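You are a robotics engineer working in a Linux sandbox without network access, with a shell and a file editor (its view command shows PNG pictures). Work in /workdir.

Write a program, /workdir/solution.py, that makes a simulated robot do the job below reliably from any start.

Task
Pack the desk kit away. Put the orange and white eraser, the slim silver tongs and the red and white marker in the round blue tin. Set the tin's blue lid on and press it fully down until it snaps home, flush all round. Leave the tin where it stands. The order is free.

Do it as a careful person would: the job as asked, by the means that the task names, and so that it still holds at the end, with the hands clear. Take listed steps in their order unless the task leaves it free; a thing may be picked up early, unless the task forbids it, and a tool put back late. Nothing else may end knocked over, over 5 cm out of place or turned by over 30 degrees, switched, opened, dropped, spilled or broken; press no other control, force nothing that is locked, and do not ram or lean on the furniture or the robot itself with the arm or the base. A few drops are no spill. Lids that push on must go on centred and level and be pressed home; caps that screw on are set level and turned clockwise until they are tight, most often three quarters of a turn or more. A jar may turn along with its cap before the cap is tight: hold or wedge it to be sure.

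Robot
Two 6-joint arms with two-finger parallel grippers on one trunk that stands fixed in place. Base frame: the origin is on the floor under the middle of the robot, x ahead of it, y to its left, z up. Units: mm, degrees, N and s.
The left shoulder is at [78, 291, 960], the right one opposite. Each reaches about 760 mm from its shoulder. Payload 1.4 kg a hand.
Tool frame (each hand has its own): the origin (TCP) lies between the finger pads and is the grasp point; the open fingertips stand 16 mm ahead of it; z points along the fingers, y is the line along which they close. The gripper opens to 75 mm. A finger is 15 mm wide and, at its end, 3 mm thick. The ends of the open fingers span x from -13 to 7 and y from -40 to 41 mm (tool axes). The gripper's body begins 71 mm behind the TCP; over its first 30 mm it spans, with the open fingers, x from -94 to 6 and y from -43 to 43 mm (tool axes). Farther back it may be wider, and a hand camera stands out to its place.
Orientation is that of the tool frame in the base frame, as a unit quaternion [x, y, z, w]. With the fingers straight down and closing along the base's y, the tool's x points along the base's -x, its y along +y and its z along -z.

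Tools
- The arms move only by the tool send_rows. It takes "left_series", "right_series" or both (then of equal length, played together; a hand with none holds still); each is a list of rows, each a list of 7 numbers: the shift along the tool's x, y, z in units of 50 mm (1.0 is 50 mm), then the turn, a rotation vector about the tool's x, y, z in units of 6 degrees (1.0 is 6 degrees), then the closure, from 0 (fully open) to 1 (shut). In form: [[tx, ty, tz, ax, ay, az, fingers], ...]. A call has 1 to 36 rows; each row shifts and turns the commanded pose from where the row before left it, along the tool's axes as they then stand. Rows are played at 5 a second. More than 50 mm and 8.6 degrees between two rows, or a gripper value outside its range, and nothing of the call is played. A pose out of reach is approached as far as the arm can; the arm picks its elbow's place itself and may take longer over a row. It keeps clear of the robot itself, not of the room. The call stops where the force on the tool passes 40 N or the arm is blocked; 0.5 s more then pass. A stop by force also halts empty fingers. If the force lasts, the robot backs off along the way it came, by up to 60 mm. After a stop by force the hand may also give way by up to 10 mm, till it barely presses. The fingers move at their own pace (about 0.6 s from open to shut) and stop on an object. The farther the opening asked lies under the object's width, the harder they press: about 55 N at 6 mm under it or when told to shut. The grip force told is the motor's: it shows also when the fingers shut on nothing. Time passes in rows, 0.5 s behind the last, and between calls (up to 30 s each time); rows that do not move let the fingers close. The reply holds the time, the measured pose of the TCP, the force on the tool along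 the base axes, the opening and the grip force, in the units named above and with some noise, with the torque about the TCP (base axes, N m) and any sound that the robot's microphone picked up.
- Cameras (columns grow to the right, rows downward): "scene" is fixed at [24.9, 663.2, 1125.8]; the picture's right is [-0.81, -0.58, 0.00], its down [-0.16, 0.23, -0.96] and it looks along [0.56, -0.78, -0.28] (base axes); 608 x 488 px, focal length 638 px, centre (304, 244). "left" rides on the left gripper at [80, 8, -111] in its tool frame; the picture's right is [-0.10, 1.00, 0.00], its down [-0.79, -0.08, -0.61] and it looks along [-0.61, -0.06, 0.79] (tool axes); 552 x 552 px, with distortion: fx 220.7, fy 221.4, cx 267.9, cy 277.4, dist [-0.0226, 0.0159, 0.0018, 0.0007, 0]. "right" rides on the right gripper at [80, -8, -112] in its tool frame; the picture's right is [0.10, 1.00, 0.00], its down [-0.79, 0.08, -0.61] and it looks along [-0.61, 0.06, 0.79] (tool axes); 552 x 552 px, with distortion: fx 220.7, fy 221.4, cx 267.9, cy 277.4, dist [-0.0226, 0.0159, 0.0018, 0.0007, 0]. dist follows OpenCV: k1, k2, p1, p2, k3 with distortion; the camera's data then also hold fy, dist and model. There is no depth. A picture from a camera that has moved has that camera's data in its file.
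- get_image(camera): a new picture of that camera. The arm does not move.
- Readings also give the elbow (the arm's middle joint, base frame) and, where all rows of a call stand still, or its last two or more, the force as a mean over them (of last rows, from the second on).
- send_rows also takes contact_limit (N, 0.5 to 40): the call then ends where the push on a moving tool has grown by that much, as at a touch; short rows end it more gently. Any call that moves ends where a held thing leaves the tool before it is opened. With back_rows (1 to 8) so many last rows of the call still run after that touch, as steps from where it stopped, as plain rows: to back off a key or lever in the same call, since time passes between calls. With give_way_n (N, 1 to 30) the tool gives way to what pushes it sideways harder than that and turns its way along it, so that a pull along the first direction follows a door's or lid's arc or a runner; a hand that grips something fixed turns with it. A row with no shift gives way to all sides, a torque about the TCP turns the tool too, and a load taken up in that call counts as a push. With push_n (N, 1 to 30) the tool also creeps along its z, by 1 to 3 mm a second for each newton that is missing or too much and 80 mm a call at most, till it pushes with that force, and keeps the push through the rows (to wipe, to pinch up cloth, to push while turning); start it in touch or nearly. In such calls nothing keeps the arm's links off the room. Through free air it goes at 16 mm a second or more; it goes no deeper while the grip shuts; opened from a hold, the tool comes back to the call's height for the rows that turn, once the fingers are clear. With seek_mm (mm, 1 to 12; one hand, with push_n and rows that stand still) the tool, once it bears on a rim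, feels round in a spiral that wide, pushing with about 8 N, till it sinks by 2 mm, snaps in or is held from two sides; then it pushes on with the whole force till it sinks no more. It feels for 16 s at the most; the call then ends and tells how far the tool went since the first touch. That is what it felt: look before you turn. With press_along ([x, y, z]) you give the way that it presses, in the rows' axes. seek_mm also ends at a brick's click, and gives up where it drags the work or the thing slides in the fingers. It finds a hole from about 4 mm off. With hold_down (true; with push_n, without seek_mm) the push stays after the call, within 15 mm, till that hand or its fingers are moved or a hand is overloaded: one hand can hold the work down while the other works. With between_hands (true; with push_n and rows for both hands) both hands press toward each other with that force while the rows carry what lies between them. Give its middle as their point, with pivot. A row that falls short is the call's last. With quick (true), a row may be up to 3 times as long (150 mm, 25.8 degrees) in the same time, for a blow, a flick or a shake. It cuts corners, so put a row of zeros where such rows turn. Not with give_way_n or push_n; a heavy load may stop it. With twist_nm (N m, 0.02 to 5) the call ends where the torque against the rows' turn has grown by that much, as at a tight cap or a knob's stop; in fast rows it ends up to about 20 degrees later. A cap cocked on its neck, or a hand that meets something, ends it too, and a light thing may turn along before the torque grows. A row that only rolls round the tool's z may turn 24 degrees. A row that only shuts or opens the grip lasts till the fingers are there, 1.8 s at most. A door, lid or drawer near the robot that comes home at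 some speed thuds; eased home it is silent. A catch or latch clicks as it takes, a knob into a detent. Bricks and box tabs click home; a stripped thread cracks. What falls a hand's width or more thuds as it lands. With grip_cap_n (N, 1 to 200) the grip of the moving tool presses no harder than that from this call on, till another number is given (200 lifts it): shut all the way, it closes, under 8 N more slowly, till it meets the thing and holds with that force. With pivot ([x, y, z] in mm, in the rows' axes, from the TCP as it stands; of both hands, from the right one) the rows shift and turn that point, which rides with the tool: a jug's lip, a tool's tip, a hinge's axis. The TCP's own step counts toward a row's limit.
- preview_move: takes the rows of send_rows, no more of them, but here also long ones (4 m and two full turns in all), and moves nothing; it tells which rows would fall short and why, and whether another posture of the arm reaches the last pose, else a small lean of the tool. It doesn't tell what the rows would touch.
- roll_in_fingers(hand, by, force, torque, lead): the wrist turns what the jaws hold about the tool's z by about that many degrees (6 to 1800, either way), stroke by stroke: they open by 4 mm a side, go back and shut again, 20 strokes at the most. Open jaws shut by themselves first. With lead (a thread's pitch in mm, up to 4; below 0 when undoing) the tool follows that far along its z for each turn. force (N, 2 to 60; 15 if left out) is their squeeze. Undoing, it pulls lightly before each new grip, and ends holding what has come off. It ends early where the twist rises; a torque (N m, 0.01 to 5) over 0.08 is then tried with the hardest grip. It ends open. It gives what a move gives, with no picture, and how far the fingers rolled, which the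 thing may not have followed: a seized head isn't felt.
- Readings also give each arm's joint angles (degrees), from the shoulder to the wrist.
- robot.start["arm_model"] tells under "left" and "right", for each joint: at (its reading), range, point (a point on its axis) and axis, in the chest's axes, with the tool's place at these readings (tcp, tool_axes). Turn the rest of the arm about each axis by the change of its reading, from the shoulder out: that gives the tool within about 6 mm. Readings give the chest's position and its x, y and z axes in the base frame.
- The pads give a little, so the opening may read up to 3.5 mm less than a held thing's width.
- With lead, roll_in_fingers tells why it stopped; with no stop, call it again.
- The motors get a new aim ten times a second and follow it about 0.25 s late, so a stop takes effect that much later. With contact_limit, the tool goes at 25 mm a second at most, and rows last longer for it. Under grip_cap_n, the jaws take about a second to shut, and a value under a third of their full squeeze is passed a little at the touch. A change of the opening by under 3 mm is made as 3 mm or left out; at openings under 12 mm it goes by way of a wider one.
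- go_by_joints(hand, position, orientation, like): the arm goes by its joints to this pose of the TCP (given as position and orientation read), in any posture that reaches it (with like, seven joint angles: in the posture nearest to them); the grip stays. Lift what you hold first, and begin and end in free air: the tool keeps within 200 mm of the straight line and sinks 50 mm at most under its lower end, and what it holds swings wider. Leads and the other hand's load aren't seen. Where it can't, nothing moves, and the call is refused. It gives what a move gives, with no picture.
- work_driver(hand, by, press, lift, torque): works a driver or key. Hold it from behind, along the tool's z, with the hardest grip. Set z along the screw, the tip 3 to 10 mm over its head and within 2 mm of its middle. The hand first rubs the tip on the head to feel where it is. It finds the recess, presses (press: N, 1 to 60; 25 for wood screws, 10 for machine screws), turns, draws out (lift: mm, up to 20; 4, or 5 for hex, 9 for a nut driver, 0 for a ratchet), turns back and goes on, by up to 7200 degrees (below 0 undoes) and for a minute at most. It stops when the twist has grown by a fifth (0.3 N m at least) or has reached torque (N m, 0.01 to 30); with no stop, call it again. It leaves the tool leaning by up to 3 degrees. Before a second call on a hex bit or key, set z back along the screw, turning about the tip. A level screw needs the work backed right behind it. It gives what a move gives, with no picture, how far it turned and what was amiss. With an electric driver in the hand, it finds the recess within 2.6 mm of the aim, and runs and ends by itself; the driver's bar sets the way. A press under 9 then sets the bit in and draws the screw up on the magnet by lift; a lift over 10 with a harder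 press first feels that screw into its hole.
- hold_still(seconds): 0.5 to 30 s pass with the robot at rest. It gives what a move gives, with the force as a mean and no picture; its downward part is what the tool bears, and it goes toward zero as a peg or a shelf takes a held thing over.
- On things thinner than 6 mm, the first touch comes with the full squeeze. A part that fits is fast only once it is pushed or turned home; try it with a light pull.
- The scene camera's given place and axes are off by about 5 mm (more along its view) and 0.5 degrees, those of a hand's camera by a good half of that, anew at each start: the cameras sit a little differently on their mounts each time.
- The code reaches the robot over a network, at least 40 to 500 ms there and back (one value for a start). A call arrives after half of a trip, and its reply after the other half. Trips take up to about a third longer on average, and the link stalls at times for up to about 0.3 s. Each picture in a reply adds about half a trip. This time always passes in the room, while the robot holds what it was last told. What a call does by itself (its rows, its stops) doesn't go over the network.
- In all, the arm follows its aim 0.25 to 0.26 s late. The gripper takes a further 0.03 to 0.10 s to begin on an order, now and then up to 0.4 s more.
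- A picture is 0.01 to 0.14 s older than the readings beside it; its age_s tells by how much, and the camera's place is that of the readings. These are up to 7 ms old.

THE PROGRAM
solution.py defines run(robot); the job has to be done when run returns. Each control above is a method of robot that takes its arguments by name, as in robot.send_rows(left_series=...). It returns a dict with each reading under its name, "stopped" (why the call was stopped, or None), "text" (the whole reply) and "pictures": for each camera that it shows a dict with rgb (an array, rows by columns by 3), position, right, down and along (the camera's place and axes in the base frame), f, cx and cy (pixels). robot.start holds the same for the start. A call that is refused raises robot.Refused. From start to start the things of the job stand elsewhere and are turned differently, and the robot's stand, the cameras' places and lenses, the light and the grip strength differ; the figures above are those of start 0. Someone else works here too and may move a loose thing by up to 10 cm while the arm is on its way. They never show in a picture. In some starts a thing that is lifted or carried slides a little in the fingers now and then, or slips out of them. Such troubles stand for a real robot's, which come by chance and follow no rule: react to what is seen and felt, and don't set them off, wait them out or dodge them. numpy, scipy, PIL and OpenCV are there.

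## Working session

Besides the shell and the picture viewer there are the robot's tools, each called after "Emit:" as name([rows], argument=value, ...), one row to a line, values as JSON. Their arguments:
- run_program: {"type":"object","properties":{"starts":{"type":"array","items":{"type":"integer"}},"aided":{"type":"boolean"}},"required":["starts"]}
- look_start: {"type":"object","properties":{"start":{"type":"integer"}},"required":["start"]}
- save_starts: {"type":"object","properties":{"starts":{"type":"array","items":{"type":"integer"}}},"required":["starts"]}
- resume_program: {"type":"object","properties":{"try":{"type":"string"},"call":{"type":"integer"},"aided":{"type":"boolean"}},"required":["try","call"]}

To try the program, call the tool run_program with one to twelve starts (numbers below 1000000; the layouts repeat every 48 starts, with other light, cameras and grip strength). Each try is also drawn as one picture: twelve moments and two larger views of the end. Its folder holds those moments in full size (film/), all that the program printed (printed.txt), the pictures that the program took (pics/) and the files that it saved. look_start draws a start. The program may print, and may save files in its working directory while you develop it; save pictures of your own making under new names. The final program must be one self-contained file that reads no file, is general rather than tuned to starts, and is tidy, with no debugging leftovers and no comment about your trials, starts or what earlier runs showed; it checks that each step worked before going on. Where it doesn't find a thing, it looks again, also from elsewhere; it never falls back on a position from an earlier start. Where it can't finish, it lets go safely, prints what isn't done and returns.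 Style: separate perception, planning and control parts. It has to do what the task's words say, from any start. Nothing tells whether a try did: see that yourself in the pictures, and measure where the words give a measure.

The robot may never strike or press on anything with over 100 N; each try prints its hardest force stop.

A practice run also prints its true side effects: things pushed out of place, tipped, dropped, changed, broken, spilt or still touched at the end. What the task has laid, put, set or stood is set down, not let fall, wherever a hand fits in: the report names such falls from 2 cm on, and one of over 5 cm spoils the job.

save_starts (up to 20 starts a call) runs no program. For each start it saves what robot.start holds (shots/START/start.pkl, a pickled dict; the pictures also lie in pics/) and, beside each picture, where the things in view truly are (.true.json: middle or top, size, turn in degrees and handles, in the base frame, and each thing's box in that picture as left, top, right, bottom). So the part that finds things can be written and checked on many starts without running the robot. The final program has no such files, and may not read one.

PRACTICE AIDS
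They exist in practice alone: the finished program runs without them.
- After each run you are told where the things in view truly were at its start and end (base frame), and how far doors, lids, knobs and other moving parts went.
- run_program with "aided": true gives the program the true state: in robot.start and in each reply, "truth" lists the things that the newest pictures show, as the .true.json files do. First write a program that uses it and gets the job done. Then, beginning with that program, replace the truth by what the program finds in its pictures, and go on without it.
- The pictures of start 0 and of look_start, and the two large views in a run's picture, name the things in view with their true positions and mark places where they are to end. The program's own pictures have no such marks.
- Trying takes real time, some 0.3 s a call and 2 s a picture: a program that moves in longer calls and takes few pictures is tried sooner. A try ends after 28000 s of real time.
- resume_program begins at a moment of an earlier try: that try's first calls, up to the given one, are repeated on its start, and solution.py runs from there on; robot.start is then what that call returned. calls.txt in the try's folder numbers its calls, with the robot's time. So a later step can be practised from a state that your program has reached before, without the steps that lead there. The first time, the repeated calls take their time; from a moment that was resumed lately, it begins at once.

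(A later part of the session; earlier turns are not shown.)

```bash
cd /workdir && cat src/c_things.py src/d_paths.py
```

```text
def ramp(value, low, high):
    return np.clip((value - low) / (high - low), 0, 1)


def seen_mean(values, unseen=0.):
    """The mean along the last axis of the values that are not NaN."""
    count = np.isfinite(values).sum(-1)
    return np.where(count > 0, np.nansum(values, -1) / np.maximum(count, 1), unseen)


def redness(levels):
    red, green, blue = np.moveaxis(levels, -1, 0)
    return ramp(red - green - 1.2 * np.abs(green - blue), .1, .45)


def orangeness(levels):
    red, green, blue = np.moveaxis(levels, -1, 0)
    return ramp(np.minimum(red - green, 1.6 * (green - blue)), .06, .25)


def whiteness(levels):
    return ramp(np.ptp(levels, axis=-1), .4, .15) * ramp(levels.mean(-1), 3.7, 4.3)


def box_section(x, half_width, bottom, top):
    return [(x, -half_width, bottom), (x, half_width, bottom), (x, half_width, top), (x, -half_width, top)]


def round_section(x, radius, count=16):
    return np.roll(circle(x * UP, radius, count), 1, axis=1)


@dataclass(eq=False)
class Kind:
    """One of the things to be packed. It lies along its own x."""
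    name: str
    size: tuple
    sections: np.ndarray                # its outline at each end and wherever its colour changes
    colours: tuple                      # a colour's test and the stretch along x that has to pass it
    most_roll: float                    # how far the line of the fingers may slope when they take it
    most_skew: float                    # how far the closing fingers can turn it without riding over it
    easy_offset: float                  # how far from its middle it may well be held

    @property
    def rolls(self):
        return self.sections.shape[1] > 4

    @property
    def points(self):
        length, width, height = np.array(self.size) / 2
        section = grid([-width, 0., width], [-height, height])
        if self.rolls:
            section = height * heading(np.arange(0., 360., 45.))[:, :2]
        return np.array([(x, y, z) for x in np.linspace(-length, length, int(length / 5) + 1) for y, z in section])


ERASER = Kind('eraser', (62., 22., 12.), np.array([box_section(x, 11, -6, 6) for x in (-31, 9, 31)], float),
              ((orangeness, -28, 5), (whiteness, 13, 28)), 14., 25., 16.)
MARKER = Kind('marker', (135., 19., 18.), np.array([round_section(x, 9) for x in (-67.5, -62, 20, 67.5)]),
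              ((redness, 24, 64), (whiteness, -56, 16)), 20., 25., 42.)
TONGS = Kind('tongs', (120., 11., 7.), np.array([box_section(-60, 4.5, -3.5, 7), box_section(60, 4, -3.5, -.5)]),
             (), 7., 11., 30.)
KINDS = TONGS, ERASER, MARKER            # the one that rolls goes on top
# The lid, about its own z from the middle of its lower edge.
LID_SECTIONS = np.array([circle(height * UP, radius, 48) for radius, height in ((LID_RADIUS, 0), (100.5, 14))])
KNOB_HEIGHT = 28.
LID_DEPTH = 14.                         # of its lower edge under the rim, once it is home


@dataclass
class Thing:
    """Where such a thing lies."""
    kind: Kind
    centre: np.ndarray
    yaw: float

    @property
    def pose(self):
        return frame(turn(UP * self.yaw), self.centre)

    def matches(self, other):
        return norm(other.centre - self.centre) < 9 and abs((other.yaw - self.yaw + 90) % 180 - 90) < 7


def level_poses(centres, yaws):
    return frame(turn(np.asarray(yaws)[..., None] * UP), centres)


def behind_tin(camera, rim, points):
    """Which points the tin hides or holds."""
    start = (points - rim)[..., :2]
    rise = np.clip((rim[2] - points[..., 2:]) / np.maximum(camera.place[2] - points[..., 2:], 1), 0, 1)
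    way = rise * (camera.place - points)[..., :2]
    nearest = start + way * np.clip(-dot(start, way) / (dot(way, way) + 1e-9), 0, 1)[..., None]
    return (norm(nearest) < TIN_RADIUS + 1) & (points[..., 2] < rim[2])


def table_colours(camera, rim, points):
    return np.where(behind_tin(camera, rim, points)[..., None], np.nan, camera.sample(camera.project(points)))


def likeness(camera, rim, kind, poses):
    """For each pose: how much (0 to 1) the picture shows such a thing there, and what share of it is in view."""
    half = kind.size[0] / 2
    x = np.linspace(5 - half, half - 5, 9)
    first, last = kind.sections[[0, -1]]
    sections = first + (last - first) * ((x + half) / (2 * half))[:, None, None]
    eye = unit(carry(inverse(poses), camera.place[None])[:, 0])
    across = unit(np.cross([1., 0., 0.], eye))
    extents = np.einsum('skc,nc->nsk', sections, across)
    spine = np.c_[x, 0 * x, sections[..., 2].max(1) - kind.size[2] / 4]
    inner = [spine + side * kind.size[1] / 5 * across[:, None] * [1, 1, 0] for side in (1, -1)]
    outer = [spine * [1, 0, 0] + across[:, None] * offsets[..., None] for offsets in (extents.max(2) + 4, extents.min(2) - 4)]
    beyond = half + (5 + kind.size[2] / 2 * np.abs(eye[:, 0])) / norm(eye[:, 1:])
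    probes = np.concatenate([*inner, *outer, beyond[:, None, None] * [[-1, 0, 0], [1, 0, 0]]], 1)
    levels = table_colours(camera, rim, carry(poses, probes))
    on, beside = (levels[:, first:first + 18].reshape(-1, 2, 9, 3) for first in (0, 18))
    if kind.colours:
        terms = [seen_mean(test(on[:, :, (x > low) & (x < high)])) for test, low, high in kind.colours]
        terms += [.25 + .75 * seen_mean(ramp(norm(on - beside), .1, .6))]
    else:
        terms = [seen_mean(ramp((on - beside).mean(-1), .03, .25)), seen_mean(ramp(on[..., 0] - on[..., 2], .4, .2)) ** 2]
    ends = np.nan_to_num(ramp(norm(on[:, :, [0, -1]].mean(1) - levels[:, 36:]), .08, .45), nan=.5)
    return np.prod(terms + [.45 + .55 * ends], (0, 2)), np.isfinite(on + beside).mean((1, 2, 3))


def likely_poses(camera, rim, kind, around, reach):
    """Poses worth trying: those with the thing's coloured or shiny part on a spot that stands out."""
    steps = span(reach, 2.5)
    spots = around + grid(steps, steps, [0.])
    levels = table_colours(camera, rim, spots)
    cue, middle = levels.mean(-1), 0.
    if kind.colours:
        test, low, high = kind.colours[0]
        cue, middle = test(levels), (low + high) / 2
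    cue = np.nan_to_num(cue, nan=9.).reshape(len(steps), -1).astype(np.float32)
    size = int(kind.size[1] / 1.25) | 1
    cue = np.where(cue < 9, cv2.morphologyEx(cue, cv2.MORPH_TOPHAT, np.ones((size, size), np.uint8)), 0)
    cue = cv2.GaussianBlur(cue, (0, 0), kind.size[1] / 12)
    cue = (cue * (cue >= cv2.dilate(cue, np.ones((3, 1), np.uint8)))
           * (cue >= .9 * cv2.dilate(cue, np.ones((1, 3), np.uint8)))).ravel()
    spots = spots[np.argsort(-cue)[:min(500, (cue > .05).sum())]]
    return level_poses(spots[:, None], np.arange(0., 360., 6.)).reshape(-1, 4, 4) @ frame(origin=[-middle, 0, 0])


def best_nearby(score, pose, reach, rounds=4):
    """The best-scoring pose within these shifts along, and turns about, this pose's axes, and its score."""
    def poses(choices):
        return pose @ frame(turn(choices[:, 3:]), choices[:, :3])

    choice, cost = best_choice(lambda choices: -score(poses(choices)), np.outer(reach, [-1, 1]), rounds, 150)
    return poses(choice[None])[0], -cost


def visible_edges(camera, sections, pose):
    """Points, in a convex body's axes, on those of its edges that face the camera, and the edges' directions."""
    eye = carry(inverse(pose), camera.place[None])[0]
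    following = np.roll(sections, -1, 1)
    facing = dot(np.cross((following - sections)[:-1], np.diff(sections, axis=0)), eye - sections[:-1]) > 0
    axis, count = (sections[-1] - sections[0]).mean(0), sections.shape[1]
    faces = np.vstack([[axis @ (sections[0, 0] - eye) > 0] * count, facing, [axis @ (eye - sections[-1, 0]) > 0] * count])
    rings = faces[:-1] | faces[1:]
    lengthwise = (np.logical_or if count == 4 else np.logical_xor)(facing, np.roll(facing, 1, 1))
    starts = np.vstack([sections[rings], sections[:-1][lengthwise]])
    return edge_points(camera, pose, starts, np.vstack([following[rings], sections[1:][lengthwise]]))


def edge_points(camera, pose, starts, ends):
    """Points a few pixels apart on straight edges given in a body's axes, and the edges' directions."""
    pixels = norm(camera.project(carry(pose, ends)) - camera.project(carry(pose, starts)))
    counts = np.clip(np.ceil(pixels / 5), 1, 30).astype(int)
    parts = np.concatenate([(np.arange(count) + .5) / count for count in counts])
    ways = np.repeat(ends - starts, counts, 0)
    return np.repeat(starts, counts, 0) + parts[:, None] * ways, unit(ways)


def edge_contrast(camera, poses, points, ways, gap=1.3):
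    """0 to 1 for each pose and edge point: how much the picture differs to the edge's two sides."""
    here = camera.project(carry(poses, points))
    across = gap * unit(camera.project(carry(poses, points + ways)) - here + 1e-9)[..., ::-1] * [1, -1]
    step = norm(camera.sample(here + across) - camera.sample(here - across))
    return step / (step + .35)


def fit_edges(cameras, rim, sections, pose, reach):
    """The pose within `reach` of this one at which a body's edges stand out best, and how well (0 to 1)."""
    def shown_edges(camera):
        points, ways = visible_edges(camera, sections, pose)
        shown = ~behind_tin(camera, rim, carry(pose, points))
        return points[shown], ways[shown]

    def contrast(poses):
        return seen_mean(np.hstack([edge_contrast(camera, poses, *edge, gap) for camera, edge in zip(cameras, edges)]))

    for gap, share in ((2.5, 1.), (1.3, .3)):
        edges = [shown_edges(camera) for camera in cameras]
        pose, score = best_nearby(contrast, pose, share * np.array(reach), 2 * np.count_nonzero(reach) - 2)
    return pose, score


def search_thing(cameras, desk, kind, around, reach):
    """Where within `reach` such a thing lies on the table, and how sure (0 to 1) the pictures are of it."""
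    around = np.r_[around[:2], desk.table + kind.size[2] / 2]
    candidates = []
    for camera in cameras:
        poses = likely_poses(camera, desk.rim, kind, around, reach)
        if len(poses):
            scores = np.prod(likeness(camera, desk.rim, kind, poses), 0)
            for _ in range(2):
                best = poses[scores.argmax()]
                if scores.max() > .15 and all(norm((best - other)[:3, 3]) > 12 for other in candidates):
                    candidates.append(best)
                scores[norm((poses - best)[:, :3, 3]) < 60] = 0
    if not candidates:
        return None, 0.
    sureness, camera, pose = max((weigh(cameras, desk.rim, kind, pose) for pose in candidates), key=lambda w: w[0])
    return fit_thing(camera, desk.rim, kind, pose)[0], sureness


def fit_thing(camera, rim, kind, pose):
    """The thing lying near this pose whose edges stand out best, and how well (0 to 1)."""
    ways_round = [pose, pose @ frame(turn(180 * UP))][:1 if kind.colours else 2]
    pose, contrast = max((fit_edges([camera], rim, kind.sections, pose, (14, 8, 0, 0, 0, 9)) for pose in ways_round),
                         key=lambda fit: fit[1])
    return Thing(kind, pose[:3, 3], bearing(pose[:3, 0])), contrast


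def recheck(camera, desk, thing):
    """The thing as a picture from close by shows it, or None unless it lies about where it did."""
    found, sureness = search_thing([camera], desk, thing.kind, thing.centre, 100)
    guesses = [thing, found] if sureness > .3 else [thing]
    fits = [fit_thing(camera, desk.rim, thing.kind, guess.pose) for guess in guesses]
    note('recheck', sureness, *[(round(c, 2), t.centre[:2] - thing.centre[:2], round(t.yaw - thing.yaw, 1)) for t, c in fits])
    seen, contrast = max(fits, key=lambda fit: fit[1])
    seen.yaw = thing.yaw + (seen.yaw - thing.yaw + 90) % 180 - 90
    return seen if contrast + .3 * sureness > .55 and thing.matches(seen) else None


def weigh(cameras, rim, kind, candidate):
    """How well the pictures together bear out a thing near this pose, the best of them, and the pose in it."""
    scores, weights, poses = [], [], []
    for camera in cameras:
        pose, _ = best_nearby(lambda p: np.prod(likeness(camera, rim, kind, p), 0), candidate,
                              (10 if kind.colours else 30, 7, 0, 0, 0, 7), 2)
        score, share = likeness(camera, rim, kind, pose[None])
        sight = camera.place - pose[:3, 3]
        scores.append(score[0])
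        weights.append(share[0] ** 2 * ramp(sight[2] / dot(sight, sight), 1 / 2000, 1 / 500))
        poses.append(pose)
    votes = np.multiply(scores, weights)
    return votes.sum() / (sum(weights) + .3), cameras[votes.argmax()], poses[votes.argmax()]


def tin_contents(camera, rim):
    """The log colour levels of what shows through the tin's mouth, as a map with 1.5 mm between points."""
    steps = span(90, 1.5)
    spots = rim + grid(steps, steps, [-40.])
    pixels = camera.project(spots)
    through = np.maximum(norm((camera.on_level(pixels, rim[2]) - rim)), norm((spots - rim)[:, :2])) < 92
    return np.where(through[:, None], camera.sample(pixels), np.nan).reshape(len(steps), -1, 3).astype(np.float32)


def shows_in_tin(kind, before, now):
    """Whether a map of the tin has more of the thing's colour or, for bare steel, a gleam or shade that is new."""
    def area(shown):
        return cv2.morphologyEx(shown.astype(np.uint8), cv2.MORPH_OPEN, np.ones((2, 2), np.uint8)).sum() * 1.5 ** 2

    if kind.colours:
        test = kind.colours[0][0]
        note('   areas', area(test(before) > .6), area(test(now) > .6))
        return area(test(now) > .6) > area(test(before) > .6) + 40
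    grey, near = now.mean(2) - seen_mean((now - before).ravel()), np.ones((5, 5), np.uint8)
    brightest, darkest = (cv2.dilate(np.nan_to_num(sign * before.mean(2), nan=9.), near) * sign for sign in (1, -1))
    note('   areas', area((grey > brightest + .2) | (grey < darkest - .2)))
    return area((grey > brightest + .2) | (grey < darkest - .2)) > 200


def lid_poses(desk, around, reach):
    """The ways the lid may lie near a place: home, across the rim, flat on the table, or leaning on the tin."""
    steps = span(reach, max(7., reach / 36))
    away = (around - desk.rim) * [1, 1, 0] + grid(steps, steps, [0.]) + 1e-6
    distance = norm(away)

    def poses(where, tilt, height):
        tilt, height = (np.broadcast_to(value, where.shape)[where, None] for value in (tilt, height))
        return frame(turn(np.degrees(tilt) * np.cross(UP, unit(away[where]))), desk.rim + away[where] + height * UP)

    across = np.arctan2(LID_DEPTH - 1, TIN_RADIUS - distance / 2)
    ways = [frame(origin=desk.rim - LID_DEPTH * UP)[None],
            poses(distance < TIN_RADIUS + 10, across, -np.sin(across) * distance / 2),
            poses(distance > TIN_RADIUS + LID_RADIUS - 10, 0., -TIN_HEIGHT)]
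    for tilt in np.radians(np.arange(8., 60., 7.)):
        foot = distance + LID_RADIUS * np.cos(tilt) - TIN_RADIUS
        gap = foot - min(TIN_HEIGHT / np.tan(tilt), 2 * LID_RADIUS * np.cos(tilt))
        ways.append(poses((gap > -45) & (gap < 12) & (distance > 70), tilt, LID_RADIUS * np.sin(tilt) - TIN_HEIGHT))
    return np.concatenate(ways)


def on_tin_wall(camera, rim, points):
    """Which points show in front of the tin's outer wall."""
    rays = points - camera.place
    rays = rays / np.minimum(rays[..., 2:], -1e-6)
    top, foot = ((camera.place + rays * (height - camera.place[2]) - rim)[..., :2] for height in (rim[2], rim[2] - TIN_HEIGHT))
    way = foot - top
    nearest = top + way * np.clip(-dot(top, way) / (dot(way, way) + 1e-9), 0, 1)[..., None]
    return (norm(nearest) < TIN_RADIUS + 4) & (norm(top) > TIN_RADIUS - 4)


def search_lid(cameras, desk, poses):
    """The best of these poses for the middle of the lid's lower edge, and how sure the pictures are of it."""
    inner, outer = (np.vstack([circle(0., radius, 20) for radius in radii]) for radii in ((75., 92.), (114., 128.)))
    votes, weights = 0., .3
    for camera in cameras:
        facing = carry(inverse(poses), camera.place[None]) @ outer.T > 0
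        on = carry(poses, inner + LID_DEPTH * UP)
        off = carry(poses, outer) + np.where(facing, 0., 17.).transpose(0, 2, 1) * poses[:, None, :3, 2]
        levels, beside = table_colours(camera, desk.rim, on), table_colours(camera, desk.rim, off)
        blue, beside = (ramp(colours[..., 2] - colours[..., 0], .2, .5) for colours in (levels, beside))
        blue = np.maximum(blue, ramp(levels.min(-1), 5., 5.3) * (seen_mean(blue)[:, None] > .2))    # glare
        weights = weights + np.isfinite(blue + beside).mean(1)
        votes = votes + (np.nansum((1.5 * blue - .5) * ~on_tin_wall(camera, desk.rim, on), 1)
                         - np.nansum(beside * ~on_tin_wall(camera, desk.rim, off), 1)) / len(inner)
    return poses[(votes / weights).argmax()], (votes / weights).max()


def fit_lid(cameras, desk, lid):
    """The lid's pose near this one by its edges, however it leans."""
    return fit_edges(cameras, desk.rim, LID_SECTIONS, lid, (14, 14, 14, 9, 9, 0))[0]


def recheck_lid(camera, desk, lid):
    """The lid's pose as a picture from close by shows it, or None unless it lies about where it did."""
    found, _ = search_lid([camera], desk, lid @ frame(origin=grid(span(100, 5.), span(100, 5.), [0.])))
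    seen, contrast = max((fit_edges([camera], desk.rim, LID_SECTIONS, guess, (16, 16, 0, 0, 0, 0)) for guess in (lid, found)),
                         key=lambda fit: fit[1])
    note('recheck lid', contrast, (found - lid)[:3, 3], (seen - lid)[:3, 3])
    return seen if contrast > .34 and norm((seen - lid)[:3, 3]) < 12 else None


# The hole punch that lives in the tin, in its own axes from the middle of the rim: its plate,
# and the outline of its head and lever, which rise along y.
PUNCH_PLATE = -37.5, 77.5, 52.5, -69.
PUNCH_ENDS = -35., 75.
PUNCH_OUTLINE = np.array([[-44, -44], [-33, -43], [0, -22], [20, -12], [47, -5]], float).T


def punch_yaw(cameras, rim):
    """Which way the punch's x points, by the edges of its lever."""
    sides = np.array([np.c_[np.full(5, x), PUNCH_OUTLINE.T] for x in PUNCH_ENDS])
    starts = np.vstack([*sides[:, :-1], sides[0, [0, 1, -1]]])
    ends = np.vstack([*sides[:, 1:], sides[1, [0, 1, -1]]])
    poses = level_poses(rim, np.arange(0., 360., 1.5))
    scores = sum(seen_mean(edge_contrast(camera, poses, *edge_points(camera, poses[0], starts, ends), 2.))
                 for camera in cameras)
    return bearing(poses[scores.argmax(), :3, 0])


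# ======================================================================================
# Planning
# ======================================================================================

FULL_OPENING = 75.
EMPTY = .5                              # fingers that read less than this hold nothing
# Sections of a finger, in tool axes: z, the x of its back edge, and its thickness.
FINGER = np.array([[18, -6, 3.5], [8, -13, 5], [0, -20, 7], [-10, -30, 9.5], [-20, -41, 12.5],
                   [-30, -53, 17.5], [-40, -68, 22.5], [-50, -92, 27], [-68, -97, 28]], float)


def stroke(corners):
    """Points along a broken line, so close together that the tin's wall cannot pass between them unnoticed."""
    corners = np.asarray(corners, float)
    run = np.r_[0., np.cumsum(norm(np.diff(corners, axis=0)))]
    stops = np.linspace(0, run[-1], int(run[-1] / 7.9) + 2)
    return np.stack([np.interp(stops, run, values) for values in corners.T], -1)


@lru_cache(maxsize=None)
def hand_points(opening):
    """Points on the fingers, the gripper's body and the camera, in tool axes."""
    z, back, thick = FINGER.T
    front, flat = np.full_like(z, 6.), np.zeros_like(z)
    edges = [(front, flat), (front, thick), (back, .6 * thick), ((front + back) / 2, .85 * thick)]
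    finger = np.vstack([stroke(np.c_[x, y, z]) for x, y in edges]) + [0, opening / 2, 0]
    body = [stroke([(6, 0, -71), (6, 43, -71), (-94, 43, -71), (-94, 0, -71)]),
            stroke([(6, 0, -101), (6, 43, -101)]), stroke([(-10, 8, -116), (76, 8, -116)]),
            [91, 8, -125] + grid([-16, 0, 16], [13], [-16, 0, 16])]
    half = np.vstack([finger, *body])
    return np.vstack([half, half * [1, -1, 1]])


def lowest(poses, points):
    return carry(poses, points)[..., 2].min(-1)


def within_reach(arm, poses, bend=16.):
    """The same poses, drawn toward the shoulder as far as the arm needs."""
    poses = np.array(poses)
    for _ in range(80):
        short = arm.readings_for(poses)[..., 2] < arm.STRAIGHT + bend
        if not short.any():
            break
        poses = shifted(poses, -3 * short[..., None] * heading(arm.azimuth(poses[..., :3, 3])))
    return poses


def raised(arm, pose, points, height):
    """The pose lifted until these points of the hand and its load are above `height`."""
    return within_reach(arm, shifted(pose, UP * np.maximum(height - lowest(pose, points), 0)[..., None]))


def overhead_path(arm, start, goal, points, height):
    """Joint readings that lead straight up, over everything lower than `height`, and down to the goal."""
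    first, last = raised(arm, start, points, height), raised(arm, goal, points, height)
    q0, q1 = arm.readings_for(first), arm.readings_for(last)
    swing = arm.true_tool(np.linspace(q0, q1, int(np.abs(q1 - q0).max()) + 2)[1:])
    return arm.readings_for(np.concatenate([within_reach(arm, line(start, first)), raised(arm, swing, points, height),
                                            within_reach(arm, line(last, goal))[:-1], goal[None]]))


def joint_step(arm, q, pose, goal):
    """A small joint move from the pose toward the goal. It spares the shoulder, which sticks and jumps."""
    def change(a, b):
        return np.r_[(b - a)[:3, 3] * [1, 1, .7], .7 * difference(a, b)[1]]

    effects = np.array([change(arm.tool(q), arm.tool(q + .1 * e)) / .1 for e in np.eye(6)]).T
    return np.linalg.lstsq(np.vstack([effects, np.diag([2., 7., 2., .7, .6, .3])]),
                           np.r_[change(pose, goal), np.zeros(6)], rcond=None)[0]


def viewpoint(arm, target, distance, tilt, swing=0., spin=0.):
    """A pose that shows `target` in the free part of the hand's picture, as near to the wish as is in reach."""
    axes = hand_axes(arm.azimuth(target) + swing, tilt, spin - swing)
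    sight = axes @ [-.15, 0., .99]
    pose = within_reach(arm, frame(axes, target - distance * sight - axes @ CAMERA_IN_TOOL), 22.)
    for _ in range(3):
        wanted = unit(target - carry(pose, CAMERA_IN_TOOL[None])[0])
        sight = pose[:3, :3] @ [-.15, 0., .99]
        correction = turn(.6 * np.degrees(np.cross(sight, wanted)))
        pose = within_reach(arm, frame(correction @ pose[:3, :3], pose[:3, 3]), 22.)
    return pose


def rest_pose(arm):
    return frame(hand_axes(0., 10.), arm.base + [210., 40. * arm.sign, 40.])
```

```bash
cd /workdir && cat src/e_plans.py
```

```text
EASY, INFEASIBLE = 1.5, 40.             # costs of a plan
TIN_FLOOR = -81.
PAD_END = 18.
KNOB_OPENING, PRESS_OPENING = 50., 28.
KNOB_IN_TOOL = np.array([-2., 0., 7.])
STAND_CORNER = np.array([165., 430., 865.])     # of the plate that the arms stand on


def box_gap(pose, size, points):
    """How far the points are from a box that is taken to reach down to the ground."""
    local = (points - pose[:3, 3]) @ pose[:3, :3]
    local[..., :2] = np.abs(local[..., :2])
    return np.max(local - np.array(size) / 2, axis=-1)


@dataclass
class Desk:
    """What is known of the things on the table."""
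    rim: np.ndarray
    punch_yaw: float = 0.
    lid: np.ndarray = None              # the pose of its lower edge, while it lies where it was last seen
    things: dict = None

    @property
    def table(self):
        return self.rim[2] - TIN_HEIGHT

    @property
    def safe_height(self):
        lid_top = 0. if self.lid is None else carry(self.lid, LID_SECTIONS[-1])[:, 2].max()
        return max(self.rim[2], lid_top) + 45

    @property
    def lid_is_on(self):
        """Whether the lid sits centred on the tin, down over the rim all round."""
        edge = carry(self.lid, LID_SECTIONS[0]) - self.rim
        return norm(edge.mean(0)[:2]) < 8 and np.abs(edge[:, 2] + LID_DEPTH).max() < 7

    @property
    def punch(self):
        return frame(turn(UP * self.punch_yaw), self.rim)

    def others(self, kind):
        return [thing for thing in self.things.values() if thing.kind is not kind]

    def tin_gap(self, points):
        """How far each point is from the tin, taken as solid."""
        out, above = norm((points - self.rim)[..., :2]) - TIN_RADIUS, points[..., 2] - self.rim[2]
        return np.hypot(np.maximum(out, 0), np.maximum(above, 0)) + np.minimum(np.maximum(out, above), 0)

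    def wall_gap(self, points):
        """How far each point is from the tin's wall."""
        return np.hypot(np.abs(norm((points - self.rim)[..., :2]) - 97), np.maximum(points[..., 2] - self.rim[2], 0)) - 1

    def clutter_gap(self, points, but):
        """How far each point is from the punch, the lid and the things that are not of one kind."""
        x, y, z = np.moveaxis((points - self.rim) @ self.punch[:3, :3], -1, 0)
        near, far, half, top = PUNCH_PLATE
        gaps = [np.maximum.reduce([near - x, x - far, np.abs(y) - half, z - top]),
                np.maximum.reduce([PUNCH_ENDS[0] - x, x - PUNCH_ENDS[1], PUNCH_OUTLINE[0, 0] - y,
                                   y - PUNCH_OUTLINE[0, -1], .87 * (z - np.interp(y, *PUNCH_OUTLINE))])]
        gaps += [box_gap(other.pose, other.kind.size, points) for other in self.others(but)]
        if self.lid is not None:
            local = (points - self.lid[:3, 3]) @ self.lid[:3, :3]
            out, high = norm(local[..., :2]), local[..., 2]
            gaps += [np.maximum(out - LID_RADIUS, high - 18), np.maximum(out - 12, high - 35)]
        return np.minimum.reduce(gaps)

    def gap(self, points, but):
        return np.minimum(self.tin_gap(points), self.clutter_gap(points, but))

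    def bed(self, points):
        """The height of what lies in the tin under these points."""
        x, y, _ = np.moveaxis((points - self.rim) @ self.punch[:3, :3], -1, 0)
        near, far, half, top = PUNCH_PLATE
        height = np.where((x > near) & (x < far) & (np.abs(y) < half), top, TIN_FLOOR)
        body = (x > PUNCH_ENDS[0]) & (x < PUNCH_ENDS[1]) & (y > PUNCH_OUTLINE[0, 0]) & (y < PUNCH_OUTLINE[0, -1])
        return self.rim[2] + np.where(body, np.interp(y, *PUNCH_OUTLINE), height)


def best_choice(cost, bounds, rounds=7, count=1500):
    """Minimises a cost that takes many rows of choices at once; returns the best row and its cost."""
    random = np.random.default_rng(0)
    low, high = np.array(bounds, float).T
    choices = random.uniform(low, high, (4 * count, len(low)))
    costs = cost(choices)
    for spread in np.geomspace(.2, .02, rounds):
        order = np.argsort(costs)[:count // 25]
        children = np.repeat(choices[order], 25, 0)
        children += spread * (high - low) * random.normal(size=children.shape) * (random.random(children.shape) < .5)
        children = np.clip(children, low, high)
        choices, costs = np.vstack([choices[order], children]), np.r_[costs[order], cost(children)]
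    return choices[costs.argmin()], costs.min()


def cost_of(plan):
    """A plan's cost, which is its last part."""
    return plan[-1]


def shortfall(value, wanted, least):
    """A cost that is nil above `wanted`, 1 at `least`, and forbidding below that."""
    return np.clip((wanted - value) / (wanted - least), 0, 1) ** 2 + (value < least) * (50 + least - value)


def stand_gap(arm, poses):
    """How far the open hand keeps from the plate and from the foot of its own arm."""
    near = poses[:, 0, 3] < STAND_CORNER[0] + 190
    points = carry(poses[near], hand_points(FULL_OPENING))
    gaps = np.full(len(poses), 99.)
    gaps[near] = np.minimum((np.abs(points) - STAND_CORNER).max(2), norm((points - arm.base)[..., :2]) - 65).min(1)
    return gaps


def strain(arm, poses):
    """What it costs to go down to these poses from above: a stretched arm is unsteady, joints have ends."""
    q, above = arm.readings_for(poses), arm.readings_for(shifted(poses, 35 * UP))
    bend = np.minimum(q[:, 2], above[:, 2] + 4) - arm.STRAIGHT
    beyond = norm(arm.true_tool(q)[:, :3, 3] - poses[:, :3, 3])
    room = np.minimum(q - arm.limits[:, 0], arm.limits[:, 1] - q).min(1)
    return (1.5 * shortfall(bend, 45, 16) + .3 * beyond + shortfall(room, 20, 6)
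            + 2 * shortfall(stand_gap(arm, arm.tool(q)) - arm.berth, 25, 4))


def hand_cloud(poses, openings):
    """The hand's points at many poses, each with its own opening."""
    shut, wide = hand_points(0.), hand_points(FULL_OPENING)
    share = (np.broadcast_to(openings, len(poses)) / FULL_OPENING)[:, None, None]
    return carry(poses, shut + share * (wide - shut))


def grip_poses(size, lean, along, roll):
    """Tool poses in a lying thing's axes: the fingers across it at `along`, their tips on the table."""
    axes = turn(roll[:, None] * [1, 0, 0]) @ hand_axes(0., lean)
    tips = grid([-6., 6.], [-size[1] / 2 - 3, size[1] / 2 + 3], [PAD_END])
    height = -size[2] / 2 - (tips @ axes[:, 2].T).min(0)
    pinch = (height / -axes[:, 2, 2]).clip(max=PAD_END)[:, None] * axes[:, :, 2]
    return frame(axes, np.c_[along - pinch[:, 0], -pinch[:, 1], height])


@dataclass
class Grasp:
    """A way to take a thing, which stays the same when the thing turns out to lie a little differently."""
    crosswise: bool                     # by its ends, not by its sides
    lean: np.ndarray
    along: np.ndarray
    roll: np.ndarray
    skew: np.ndarray                    # the closing fingers turn the thing by this much
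    side: np.ndarray                    # from which of its ends the hand comes
    margin: np.ndarray

    def size(self, thing):
        length, width, height = thing.kind.size
        return (width, length, height) if self.crosswise else (length, width, height)

    def opening(self, thing):
        skew = np.radians(np.abs(self.skew))
        return np.minimum(self.size(thing)[1] / np.cos(skew) + 26 * np.tan(skew) + 2 * self.margin, FULL_OPENING)

    def grip_range(self, thing):
        """The openings at which the fingers may stop on the thing, also if it lies on its side."""
        _, width, height = self.size(thing)
        return max((width if self.crosswise else height) - 7, EMPTY), width + 4

    def _facing(self):
        return 90. * self.crosswise + 180. * (self.side > 0)

    def holding(self, thing):
        """The thing's pose in the tool's axes once the fingers have closed."""
        grip = grip_poses(self.size(thing), self.lean, self.along, self.roll)
        return inverse(frame(turn(self._facing()[:, None] * UP)) @ grip)

    def pose(self, thing):
        grip = grip_poses(self.size(thing), self.lean, 0 * self.along, self.roll)
        facing = self._facing()
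        return thing.pose @ frame(turn((facing + self.skew)[:, None] * UP), self.along[:, None] * heading(facing)) @ grip

    def cost(self, arm, desk, thing):
        poses, kind = self.pose(thing), thing.kind
        cost = (strain(arm, poses) + (self.skew / kind.most_skew) ** 2 + (self.roll / kind.most_roll) ** 2
                + .5 * (self.along / kind.easy_offset) ** 2 + .3 * (self.lean / 50) ** 2 + .4 * self.crosswise
                + shortfall(self.margin, 12, 3))
        worth = cost < INFEASIBLE
        cloud = hand_cloud(poses[worth], self.opening(thing)[worth])
        body = hand_points(0.)[:, 2] < -40
        cost[~worth] += 60
        cost[worth] += (2 * shortfall(desk.gap(cloud, kind).min(1), 14, 3)
                        + shortfall(cloud[:, body, 2].min(1) - desk.table, 25, 9))
        return cost


def grasp_bounds(kind):
    """Whether crosswise, and the bounds of the other choices, for each way in which the thing fits the fingers."""
    ways = [(False, kind.size[0] / 2 - 9, kind.most_skew), (True, 3., 5.)][:1 + (kind.size[0] < FULL_OPENING - 8)]
    return [(crosswise, [(-25, 55), (-offset, offset), (-kind.most_roll, kind.most_roll), (-skew, skew), (-1, 1), (4, 14)])
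            for crosswise, offset, skew in ways]


def grasp_cost(arms, desk, thing):
    """Roughly what the best grasp of a thing costs."""
    return min(best_choice(lambda choices: Grasp(crosswise, *choices.T).cost(arm, desk, thing), bounds, 5, 200)[1]
               for arm in arms for crosswise, bounds in grasp_bounds(thing.kind))


def held_axes(holding, yaw, pitch, roll):
    """Tool axes that give a held thing this yaw, pitch and roll; yaw 0 has it point away from the hand."""
    outward = np.where(holding[..., 2, 0] - holding[..., 0, 0] < 0, 180., 0.)
    axes = turn(yaw[:, None] * UP) @ turn(pitch[:, None] * [0, 1, 0]) @ turn(roll[:, None] * [1, 0, 0])
    return axes @ turn(outward[..., None] * UP) @ np.swapaxes(holding[..., :3, :3], -1, -2)


TIN_BOUNDS = [(-45, 45), (-78, 78), (-180, 180), (-22, 22), (-35, 35), (0, 25)]


def tin_places(arm, desk, kind, holding, width, choices):
    """Tool poses that lay a held thing in the tin, with their costs."""
    x, y, yaw, pitch, roll, air = choices.T
    axes = held_axes(holding, yaw + desk.punch_yaw, pitch, roll)
    centres = carry(desk.punch, np.c_[x, y, 0 * x])
    lying = frame(axes @ holding[..., :3, :3], centres)
    body = carry(lying, kind.points)
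    lying[:, 2, 3] += (desk.bed(body) - body[..., 2]).max(1) + air
    poses, body = lying @ inverse(holding), carry(lying, kind.points)
    halves = grid([-6., 0., 6.], [-1., 1.], np.linspace(8, kind.size[0] / 2, 5))
    halves = np.c_[halves[:, 1] * halves[:, 2], halves[:, 0], 0 * halves[:, 0]]
    supports = desk.bed(carry(frame(turn(bearing(lying[:, :3, 0])[:, None] * UP), centres), halves))
    fall = lying[:, 2, 3] - kind.size[2] / 2 - supports.reshape(-1, 6, 5).max(2).min(1)
    depth = desk.rim[2] - desk.bed(body).max(1)
    uphill = kind.size[0] / 2 * np.sin(np.radians(yaw))
    cost = (strain(arm, poses) + 3 * shortfall(-fall, -3, -44) + air / 10 + 2 * shortfall(depth, 40, 24)
            + 2 * shortfall(96 - norm((body - desk.rim)[..., :2]).max(1), 12, 3)
            + (uphill / 28) ** 2 + (pitch / 18) ** 2 + .5 * (roll / 30) ** 2)
    worth = cost < INFEASIBLE
    cloud = hand_cloud(poses[worth], width + 8.)
    cost[~worth] += 60
    cost[worth] += (3 * shortfall(desk.wall_gap(cloud).min(1), 12, 3)
                    + shortfall(desk.clutter_gap(cloud, kind).min(1), 3, -2))
    return poses, cost


def plan_packing(arm, desk, thing):
    """The best grasp of a thing that also lets this arm lay it in the tin, and its cost."""
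    plans = []
    for crosswise, bounds in grasp_bounds(thing.kind):
        def cost(choices):
            grasp = Grasp(crosswise, *choices[:, :6].T)
            return grasp.cost(arm, desk, thing) + tin_places(
                arm, desk, thing.kind, grasp.holding(thing), grasp.size(thing)[1], choices[:, 6:])[1]

        choice, value = best_choice(cost, bounds + TIN_BOUNDS, 12)
        plans.append((Grasp(crosswise, *choice[:6, None]), value))
    return min(plans, key=cost_of)


def plan_release(arm, desk, kind, holding, width):
    """The best tool pose for laying what the hand holds in the tin, its cost, and the air left under the thing."""
    choice, cost = best_choice(lambda c: tin_places(arm, desk, kind, holding, width, c)[1], TIN_BOUNDS, 9)
    return tin_places(arm, desk, kind, holding, width, choice[None])[0][0], cost, choice[-1]


def plan_drawing(arm, desk, thing):
    """How a shut finger can bear on a round thing and draw it nearer or off the tin: pose, stroke and cost.

    The thing may roll under the finger at half its pace, so the finger has to reach well over it.
    """
    kind, inward = thing.kind, (arm.base - thing.centre) * [1, 1, 0]
    body = carry(thing.pose, kind.points)
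    need = (unit(inward) * ramp(norm(inward), 540, 640)
            + unit((thing.centre - desk.rim) * [1, 1, 0]) * ramp(desk.tin_gap(body).min(), 35, 10))

    def poses(choices):
        along, overhang, tilt, veer, swing, side = choices.T
        axes = hand_axes(bearing(-need) + veer + swing, tilt, np.copysign(85., side))
        thickness = np.interp(overhang, PAD_END - FINGER[:, 0], FINGER[:, 2])
        touch = np.c_[0 * tilt, -np.sign(axes[:, 2, 1]) * thickness, PAD_END - overhang]
        top = carry(thing.pose, np.c_[along, 0 * along, 0 * along + kind.size[2] / 2])
        return frame(axes, top - (axes @ touch[..., None])[..., 0])

    def strokes(choices):
        return (2 * choices[:, 1:2] - 5) * heading(bearing(need) + choices[:, 3])

    def cost(choices):
        _, overhang, tilt, veer, swing, _ = choices.T
        cloud, stroke = hand_cloud(poses(choices), 0.), strokes(choices)[:, None]
        room = desk.gap(body + stroke, kind).min(1)
        return (.5 * strain(arm, poses(choices)) + (veer / 35) ** 2 + (swing / 35) ** 2 + ((28 - overhang) / 14) ** 2
                + ((tilt - 52) / 25) ** 2 + 3 * ramp(room, 20, -10) + 3 * ramp(norm(need), .6, 0)
                + shortfall(desk.gap(np.hstack([cloud, cloud + stroke]), kind).min(1), 10, 2))

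    end = kind.size[0] / 2 - 14
    choice, value = best_choice(cost, [(-end, end), (7, 28), (46, 66), (-40, 40), (-50, 50), (-1, 1)], 5, 300)
    return poses(choice[None])[0], strokes(choice[None])[0], value


def pushes(thing):
    """Ways to push a flat thing aside: where the fingertip starts, its stroke, and the thing as it will then lie."""
    length, width, _ = thing.kind.size
    for end, side, travel in grid([-1., 0., 1.], [-1., 1.], [.2 * length, .4 * length]):
        start = carry(thing.pose, np.array([[end * (length / 2 - 12), -side * (width / 2 + 13), 0]]))[0]
        way = side * thing.pose[:3, 1]
        turned = end * side * np.degrees(np.arctan(travel / (.75 * length)))
        shift = travel * (.45 if end else .9)
        yield start, (travel + 9) * way, Thing(thing.kind, thing.centre + shift * way, thing.yaw + turned)


def plan_pushing(arm, desk, thing, start, stroke):
    """The best pose for a shut fingertip on the table from which to make this stroke, and its cost."""
    def poses(choices):
        axes = hand_axes(arm.azimuth(start) + choices[:, 1], choices[:, 0])
        return frame(axes, np.r_[start[:2], desk.table] - axes @ [6., 0., PAD_END])

    def cost(choices):
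        first = poses(choices)
        cloud = hand_cloud(first, 0.)
        swept = np.hstack([cloud + share * stroke for share in (0, .5, 1)])
        return (.5 * np.maximum(strain(arm, first), strain(arm, shifted(first, stroke))) + norm(choices / [70, 80]) ** 2
                + shortfall(desk.gap(swept, thing.kind).min(1), 12, 3)
                + shortfall(box_gap(thing.pose, thing.kind.size, cloud).min(1), 8, 2))

    choice, value = best_choice(cost, [(5, 62), (-70, 70)], 3, 50)
    return poses(choice[None])[0], value


def plan_shifting(arms, desk, thing):
    """How a fingertip best makes a thing easier to take: the arm, its pose, its stroke, and the cost of that and the grasp."""
    if thing.kind.rolls:
        plans = [(arm, *plan_drawing(arm, desk, thing), EASY) for arm in arms]
    else:
        plans = []
        for start, stroke, then in pushes(thing):
            arm, pose, cost = min(((arm, *plan_pushing(arm, desk, thing, start, stroke)) for arm in arms), key=cost_of)
            if cost < INFEASIBLE and desk.gap(carry(then.pose, then.kind.points), then.kind).min() > 0:
                plans.append((arm, pose, stroke, cost, .3 + grasp_cost(arms, desk, then)))
    return min(((*plan, cost + rest) for *plan, cost, rest in plans if cost < INFEASIBLE), key=cost_of,
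               default=(None, None, None, np.inf))


def knob_grip(lid, azimuth, tilt):
    """The tool pose that has the lid's knob between the ends of the fingers."""
    axes = lid[:3, :3] @ hand_axes(azimuth, tilt)
    return frame(axes, carry(lid, KNOB_HEIGHT * UP[None])[0] - axes @ KNOB_IN_TOOL)


def least_tilt(arm, rim, bend):
    """How far the hand has to lean to reach the knob of the closed tin with the elbow still bent by so much."""
    tilts = np.arange(0., 90.)
    axes = hand_axes(arm.azimuth(rim), tilts)
    reached = arm.reaches(frame(axes, rim + (KNOB_HEIGHT - LID_DEPTH) * UP - axes @ KNOB_IN_TOOL), bend)
    return tilts[reached.argmax()] if reached.any() else np.inf


def plan_lid(arm, desk, lid):
    """The best grip on the knob of the lid at this pose that also lets this arm set it on the tin, and its cost."""
    easy, least = (min(least_tilt(arm, desk.rim, bend), 99) for bend in (45, 26))

    def cost(choices):
        tilt, swing = choices.T
        taking = knob_grip(lid, arm.azimuth(lid[:3, 3]) + swing, tilt)
        cloud = hand_cloud(taking, KNOB_OPENING)
        gaps = replace(desk, lid=None).gap(cloud, None).min(1)
        return (.5 * strain(arm, taking) + ((tilt - 20) / 45) ** 2 + (swing / 40) ** 2
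                + (np.maximum(easy - tilt, 0) / 15) ** 2 + shortfall(tilt - least, 0, -22)
                + shortfall(gaps, 15, 4) + shortfall(cloud[..., 2].min(1) - desk.table, 14, 6))

    (tilt, swing), value = best_choice(cost, [(5, 76), (-50, 50)], 4, 100)
    return knob_grip(lid, arm.azimuth(lid[:3, 3]) + swing, tilt), value


def lid_way(arm, rim, holding):
    """Tool poses that bring the held lid over the tin, hook its near edge over the rim, and lower the rest.

    Drawing the near edge against the wall centres the lid. Where the tin is far off, the hand
    leans further than when it took the lid, and the knob has to swivel in the fingers as it goes down.
    """
    out = heading(arm.azimuth(rim))
    side = np.cross(out, UP)
    facing = turn(UP * (bearing(out) - bearing(inverse(holding)[:3, 1]) + 90))
    spare = np.clip(least_tilt(arm, rim, 26) - np.degrees(np.arccos(-holding[2, 2])), 0, 22)
    steep = max(spare, 4.)

    def pose(outward, edge_height, lean):
        height = edge_height + LID_RADIUS * np.sin(np.radians(lean))
        lid = frame(turn(lean * side) @ facing, rim + outward * out + height * UP)
        knob = carry(lid, KNOB_HEIGHT * UP[None])[0]
        return frame(turn(max(spare - lean, 0) * side), knob) @ frame(origin=-knob) @ lid @ inverse(holding)

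    return ([pose(-7, 24, steep), pose(-7, 7, steep)],
            [pose(-7, -11, steep), pose(-3, -12, steep), pose(4, -12, steep)],
            [pose(4, -12, steep / 2), pose(3, -12, 0), pose(2, -16, 0)])
```

```bash
cd /workdir && cat src/f_hand.py
```

```text
# ======================================================================================
# Control
# ======================================================================================

NOTHING = np.zeros((0, 3))
GENTLE = 2.5                            # mm a row, on the way to a touch


class Trouble(Exception):
    """A step did not work."""


class Slipped(Trouble):
    """What a hand held has left it at this place."""

    def __init__(self, place):
        super().__init__('it slipped out of the fingers')
        self.place = place


class Hand:
    """Moves one arm to true poses, making up for its joints' friction, and works its gripper and camera."""

    FRICTION = np.array([.15, .75, .4, .22, .25, .17])     # how far each joint trails its aim
    STICKING = np.array([1., 4., 2., 1.5, 2., 1.])       # how fast that turns round with the joint

    def __init__(self, robot, side):
        self.robot, self.side = robot, side
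        self.arm = Arm(robot.start, side)
        self._read(robot.start)
        self.mount = inverse(self.arm.tool(self.q)) @ Camera(robot.start['pictures'][side]).pose
        self.aim = self.q.copy()        # the commanded joint angles
        self.lead = np.zeros(6)         # the part of aim - q that friction takes
        self.droop = np.zeros(6)        # the part that stays whichever way a joint turns
        self.closure = 0.
        self.load = NOTHING             # points of what it holds, in tool axes
        self.weight = 0.
        self.taken_at = None
        self.heard_snap = False

    def _read(self, reply):
        axes = Rotation.from_quat(reply[self.side + '_orientation']).as_matrix()
        self.q = self.arm.joints(frame(axes, reply[self.side + '_position']))
        self.opening = reply[self.side + '_opening']
        self.stopped = reply.get('stopped')

    @property
    def play(self):
        return self.lead / self.FRICTION

    @property
    def pose(self):
        return self.arm.true_tool(self.q, self.play)

    @property
    def points(self):
        return np.vstack([hand_points(self.opening), self.load])

    def _aim_for(self, q):
        return q + self.droop - self.weight * self.arm.yielding(q)

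    def _lead_for(self, move):
        self.lead = np.clip(self.lead + self.STICKING * move, -self.FRICTION, self.FRICTION)
        return self.lead

    def _send(self, rows, **options):
        """Plays rows of shift and turn; tells whether they all ran."""
        series = [[*map(float, np.r_[shift / 50, rotation / 6]), self.closure] for shift, rotation in rows]
        try:
            reply = self.robot.send_rows(**{self.side + '_series': series}, **options)
        except self.robot.Refused as refusal:
            self.aim = self._aim_for(self.q)
            raise Trouble(f'a move was refused ({refusal})') from None
        self._read(reply)
        text = reply['text']
        if 'snap' in text or 'pop' in text:
            self.heard_snap = text.rfind('snap') > text.rfind('pop')
        self.arm.berth += 3. * ("the robot's body" in text)
        cut_short = bool(self.stopped) or 'out of reach' in text
        if cut_short:
            self.aim = self._aim_for(self.q)
        if len(self.load) and (self.opening < EMPTY or 'left the tool' in str(self.stopped)):
            self.load, self.weight = NOTHING, 0.
            raise Slipped(self.pose[:3, 3])
        return not cut_short

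    def _play(self, aims, step):
        poses = self.arm.tool(np.vstack([self.aim, aims]))
        rows, last = [], poses[0]
        for pose, following in zip(poses[1:], [*poses[2:], None]):
            if following is not None:
                shift, rotation = difference(last, following)
                if norm(shift) < step and norm(rotation) < min(8., step / 3):
                    continue
            shift, rotation = difference(last, pose)
            parts = int(max(norm(shift) / (1.6 * step), norm(rotation) / 8.4)) + 1
            rows += [(turn(-rotation * i / parts) @ shift / parts, rotation / parts) for i in range(parts)]
            last = pose
        self.aim = aims[-1]
        return all(self._send(rows[first:first + 36]) for first in range(0, len(rows), 36))

    def _follow(self, path, step):
        """Leads the joints through these readings, `step` mm a row; tells whether it went all the way."""
        aims = [self._aim_for(q) + self._lead_for(q - before) for before, q in zip([self.q, *path], path)]
        return self._play(np.array(aims), step)

    def _check_aim(self):
        """At rest in free air the joints stand near their aim; if they seem not to, the aim was mistaken."""
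        expected = self._aim_for(self.q) + self.lead
        note('aim', self.side, self.aim - expected)
        if np.any(np.abs(self.aim - expected) > self.FRICTION + 1.5):
            self.aim = expected

    def stay(self, count=1, **options):
        self._send([(np.zeros(3), np.zeros(3))] * count, **options)

    def miss(self, goal):
        return goal[:3, 3] - self.pose[:3, 3]

    def straight(self, goal, step):
        self._follow(self.arm.readings_for(line(self.pose, goal, min(step, 8.)), self.play), step)

    def rise(self, by):
        self.straight(within_reach(self.arm, shifted(self.pose, by * UP)), 14.)

    def travel(self, goal, height):
        """Goes to a pose over everything that is lower than `height`, and comes to rest."""
        for _ in range(2):
            self._check_aim()
            if self._follow(overhead_path(self.arm, self.pose, goal, self.points, height), 30.):
                break
            if self.stopped:
                raise Trouble(f'the {self.side} arm was stopped on its way ({self.stopped})')
        self.stay()
        self._check_aim()

    def settle(self, goal):
        """Goes to a pose in free air and corrects what friction and load leave of the way."""
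        self.straight(goal, 10.)
        for _ in range(4):
            miss = norm(self.miss(goal) * [1, 1, .6])
            if miss > 20:
                raise Trouble(f'the {self.side} hand did not get to its place')
            if miss < 2:
                break
            move, before = joint_step(self.arm, self.q, self.pose, goal), self.q
            if not self._play((self.aim + 1.15 * move)[None], 30.):
                return
            self._lead_for(self.q - before)
        self.droop += .5 * np.clip(self.aim - self._aim_for(self.q) - self.lead, -1, 1)

    def touch_down(self, goal, beyond):
        """Comes down gently on a pose, aiming a little beyond it, and further if the joints stick above it."""
        self.settle(shifted(goal, 12 * UP))
        for further in (0, 5, 10):
            before = self.miss(goal)[2]
            self.straight(shifted(goal, -(beyond + further) * UP), GENTLE)
            note('down', self.miss(goal))
            if self.miss(goal)[2] > -2.5 or self.miss(goal)[2] < before + 1.2:
                break

    def drag(self, goal, force):
        """Bears down on what it touches with about this force on the way to the goal."""
        self.weight = -force
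        self.straight(self.pose, 6.)
        self.straight(goal, 4.)
        self.weight = 0.

    def press(self, force):
        """Leans on what it touches with about this force, straight down."""
        self._play((self._aim_for(self.q) + force * self.arm.yielding(self.q))[None], 10.)
        self.stay(2)

    def set_opening(self, opening):
        self.closure = float(np.clip(1 - opening / FULL_OPENING, 0, 1))
        self.stay(3, grip_cap_n=200)

    def grip(self, least, most):
        """Shuts the fingers; tells whether they stopped between these openings."""
        self.set_opening(0.)
        self.stay()
        self.taken_at = self.pose
        return least < self.opening < most

    def let_go(self, opening):
        self.load, self.weight = NOTHING, 0.
        self.set_opening(opening)
        self.stay()

    def look(self):
        camera = develop(self.robot.get_image(camera=self.side)['pictures'][self.side])
        self.q = self.arm.joints(camera.pose @ inverse(self.mount))
        blank_hand(camera, shifted(self.mount, self.arm.mount_shift), self.opening)
        return View(camera, self.arm, self.q, self.play, self.mount)
```

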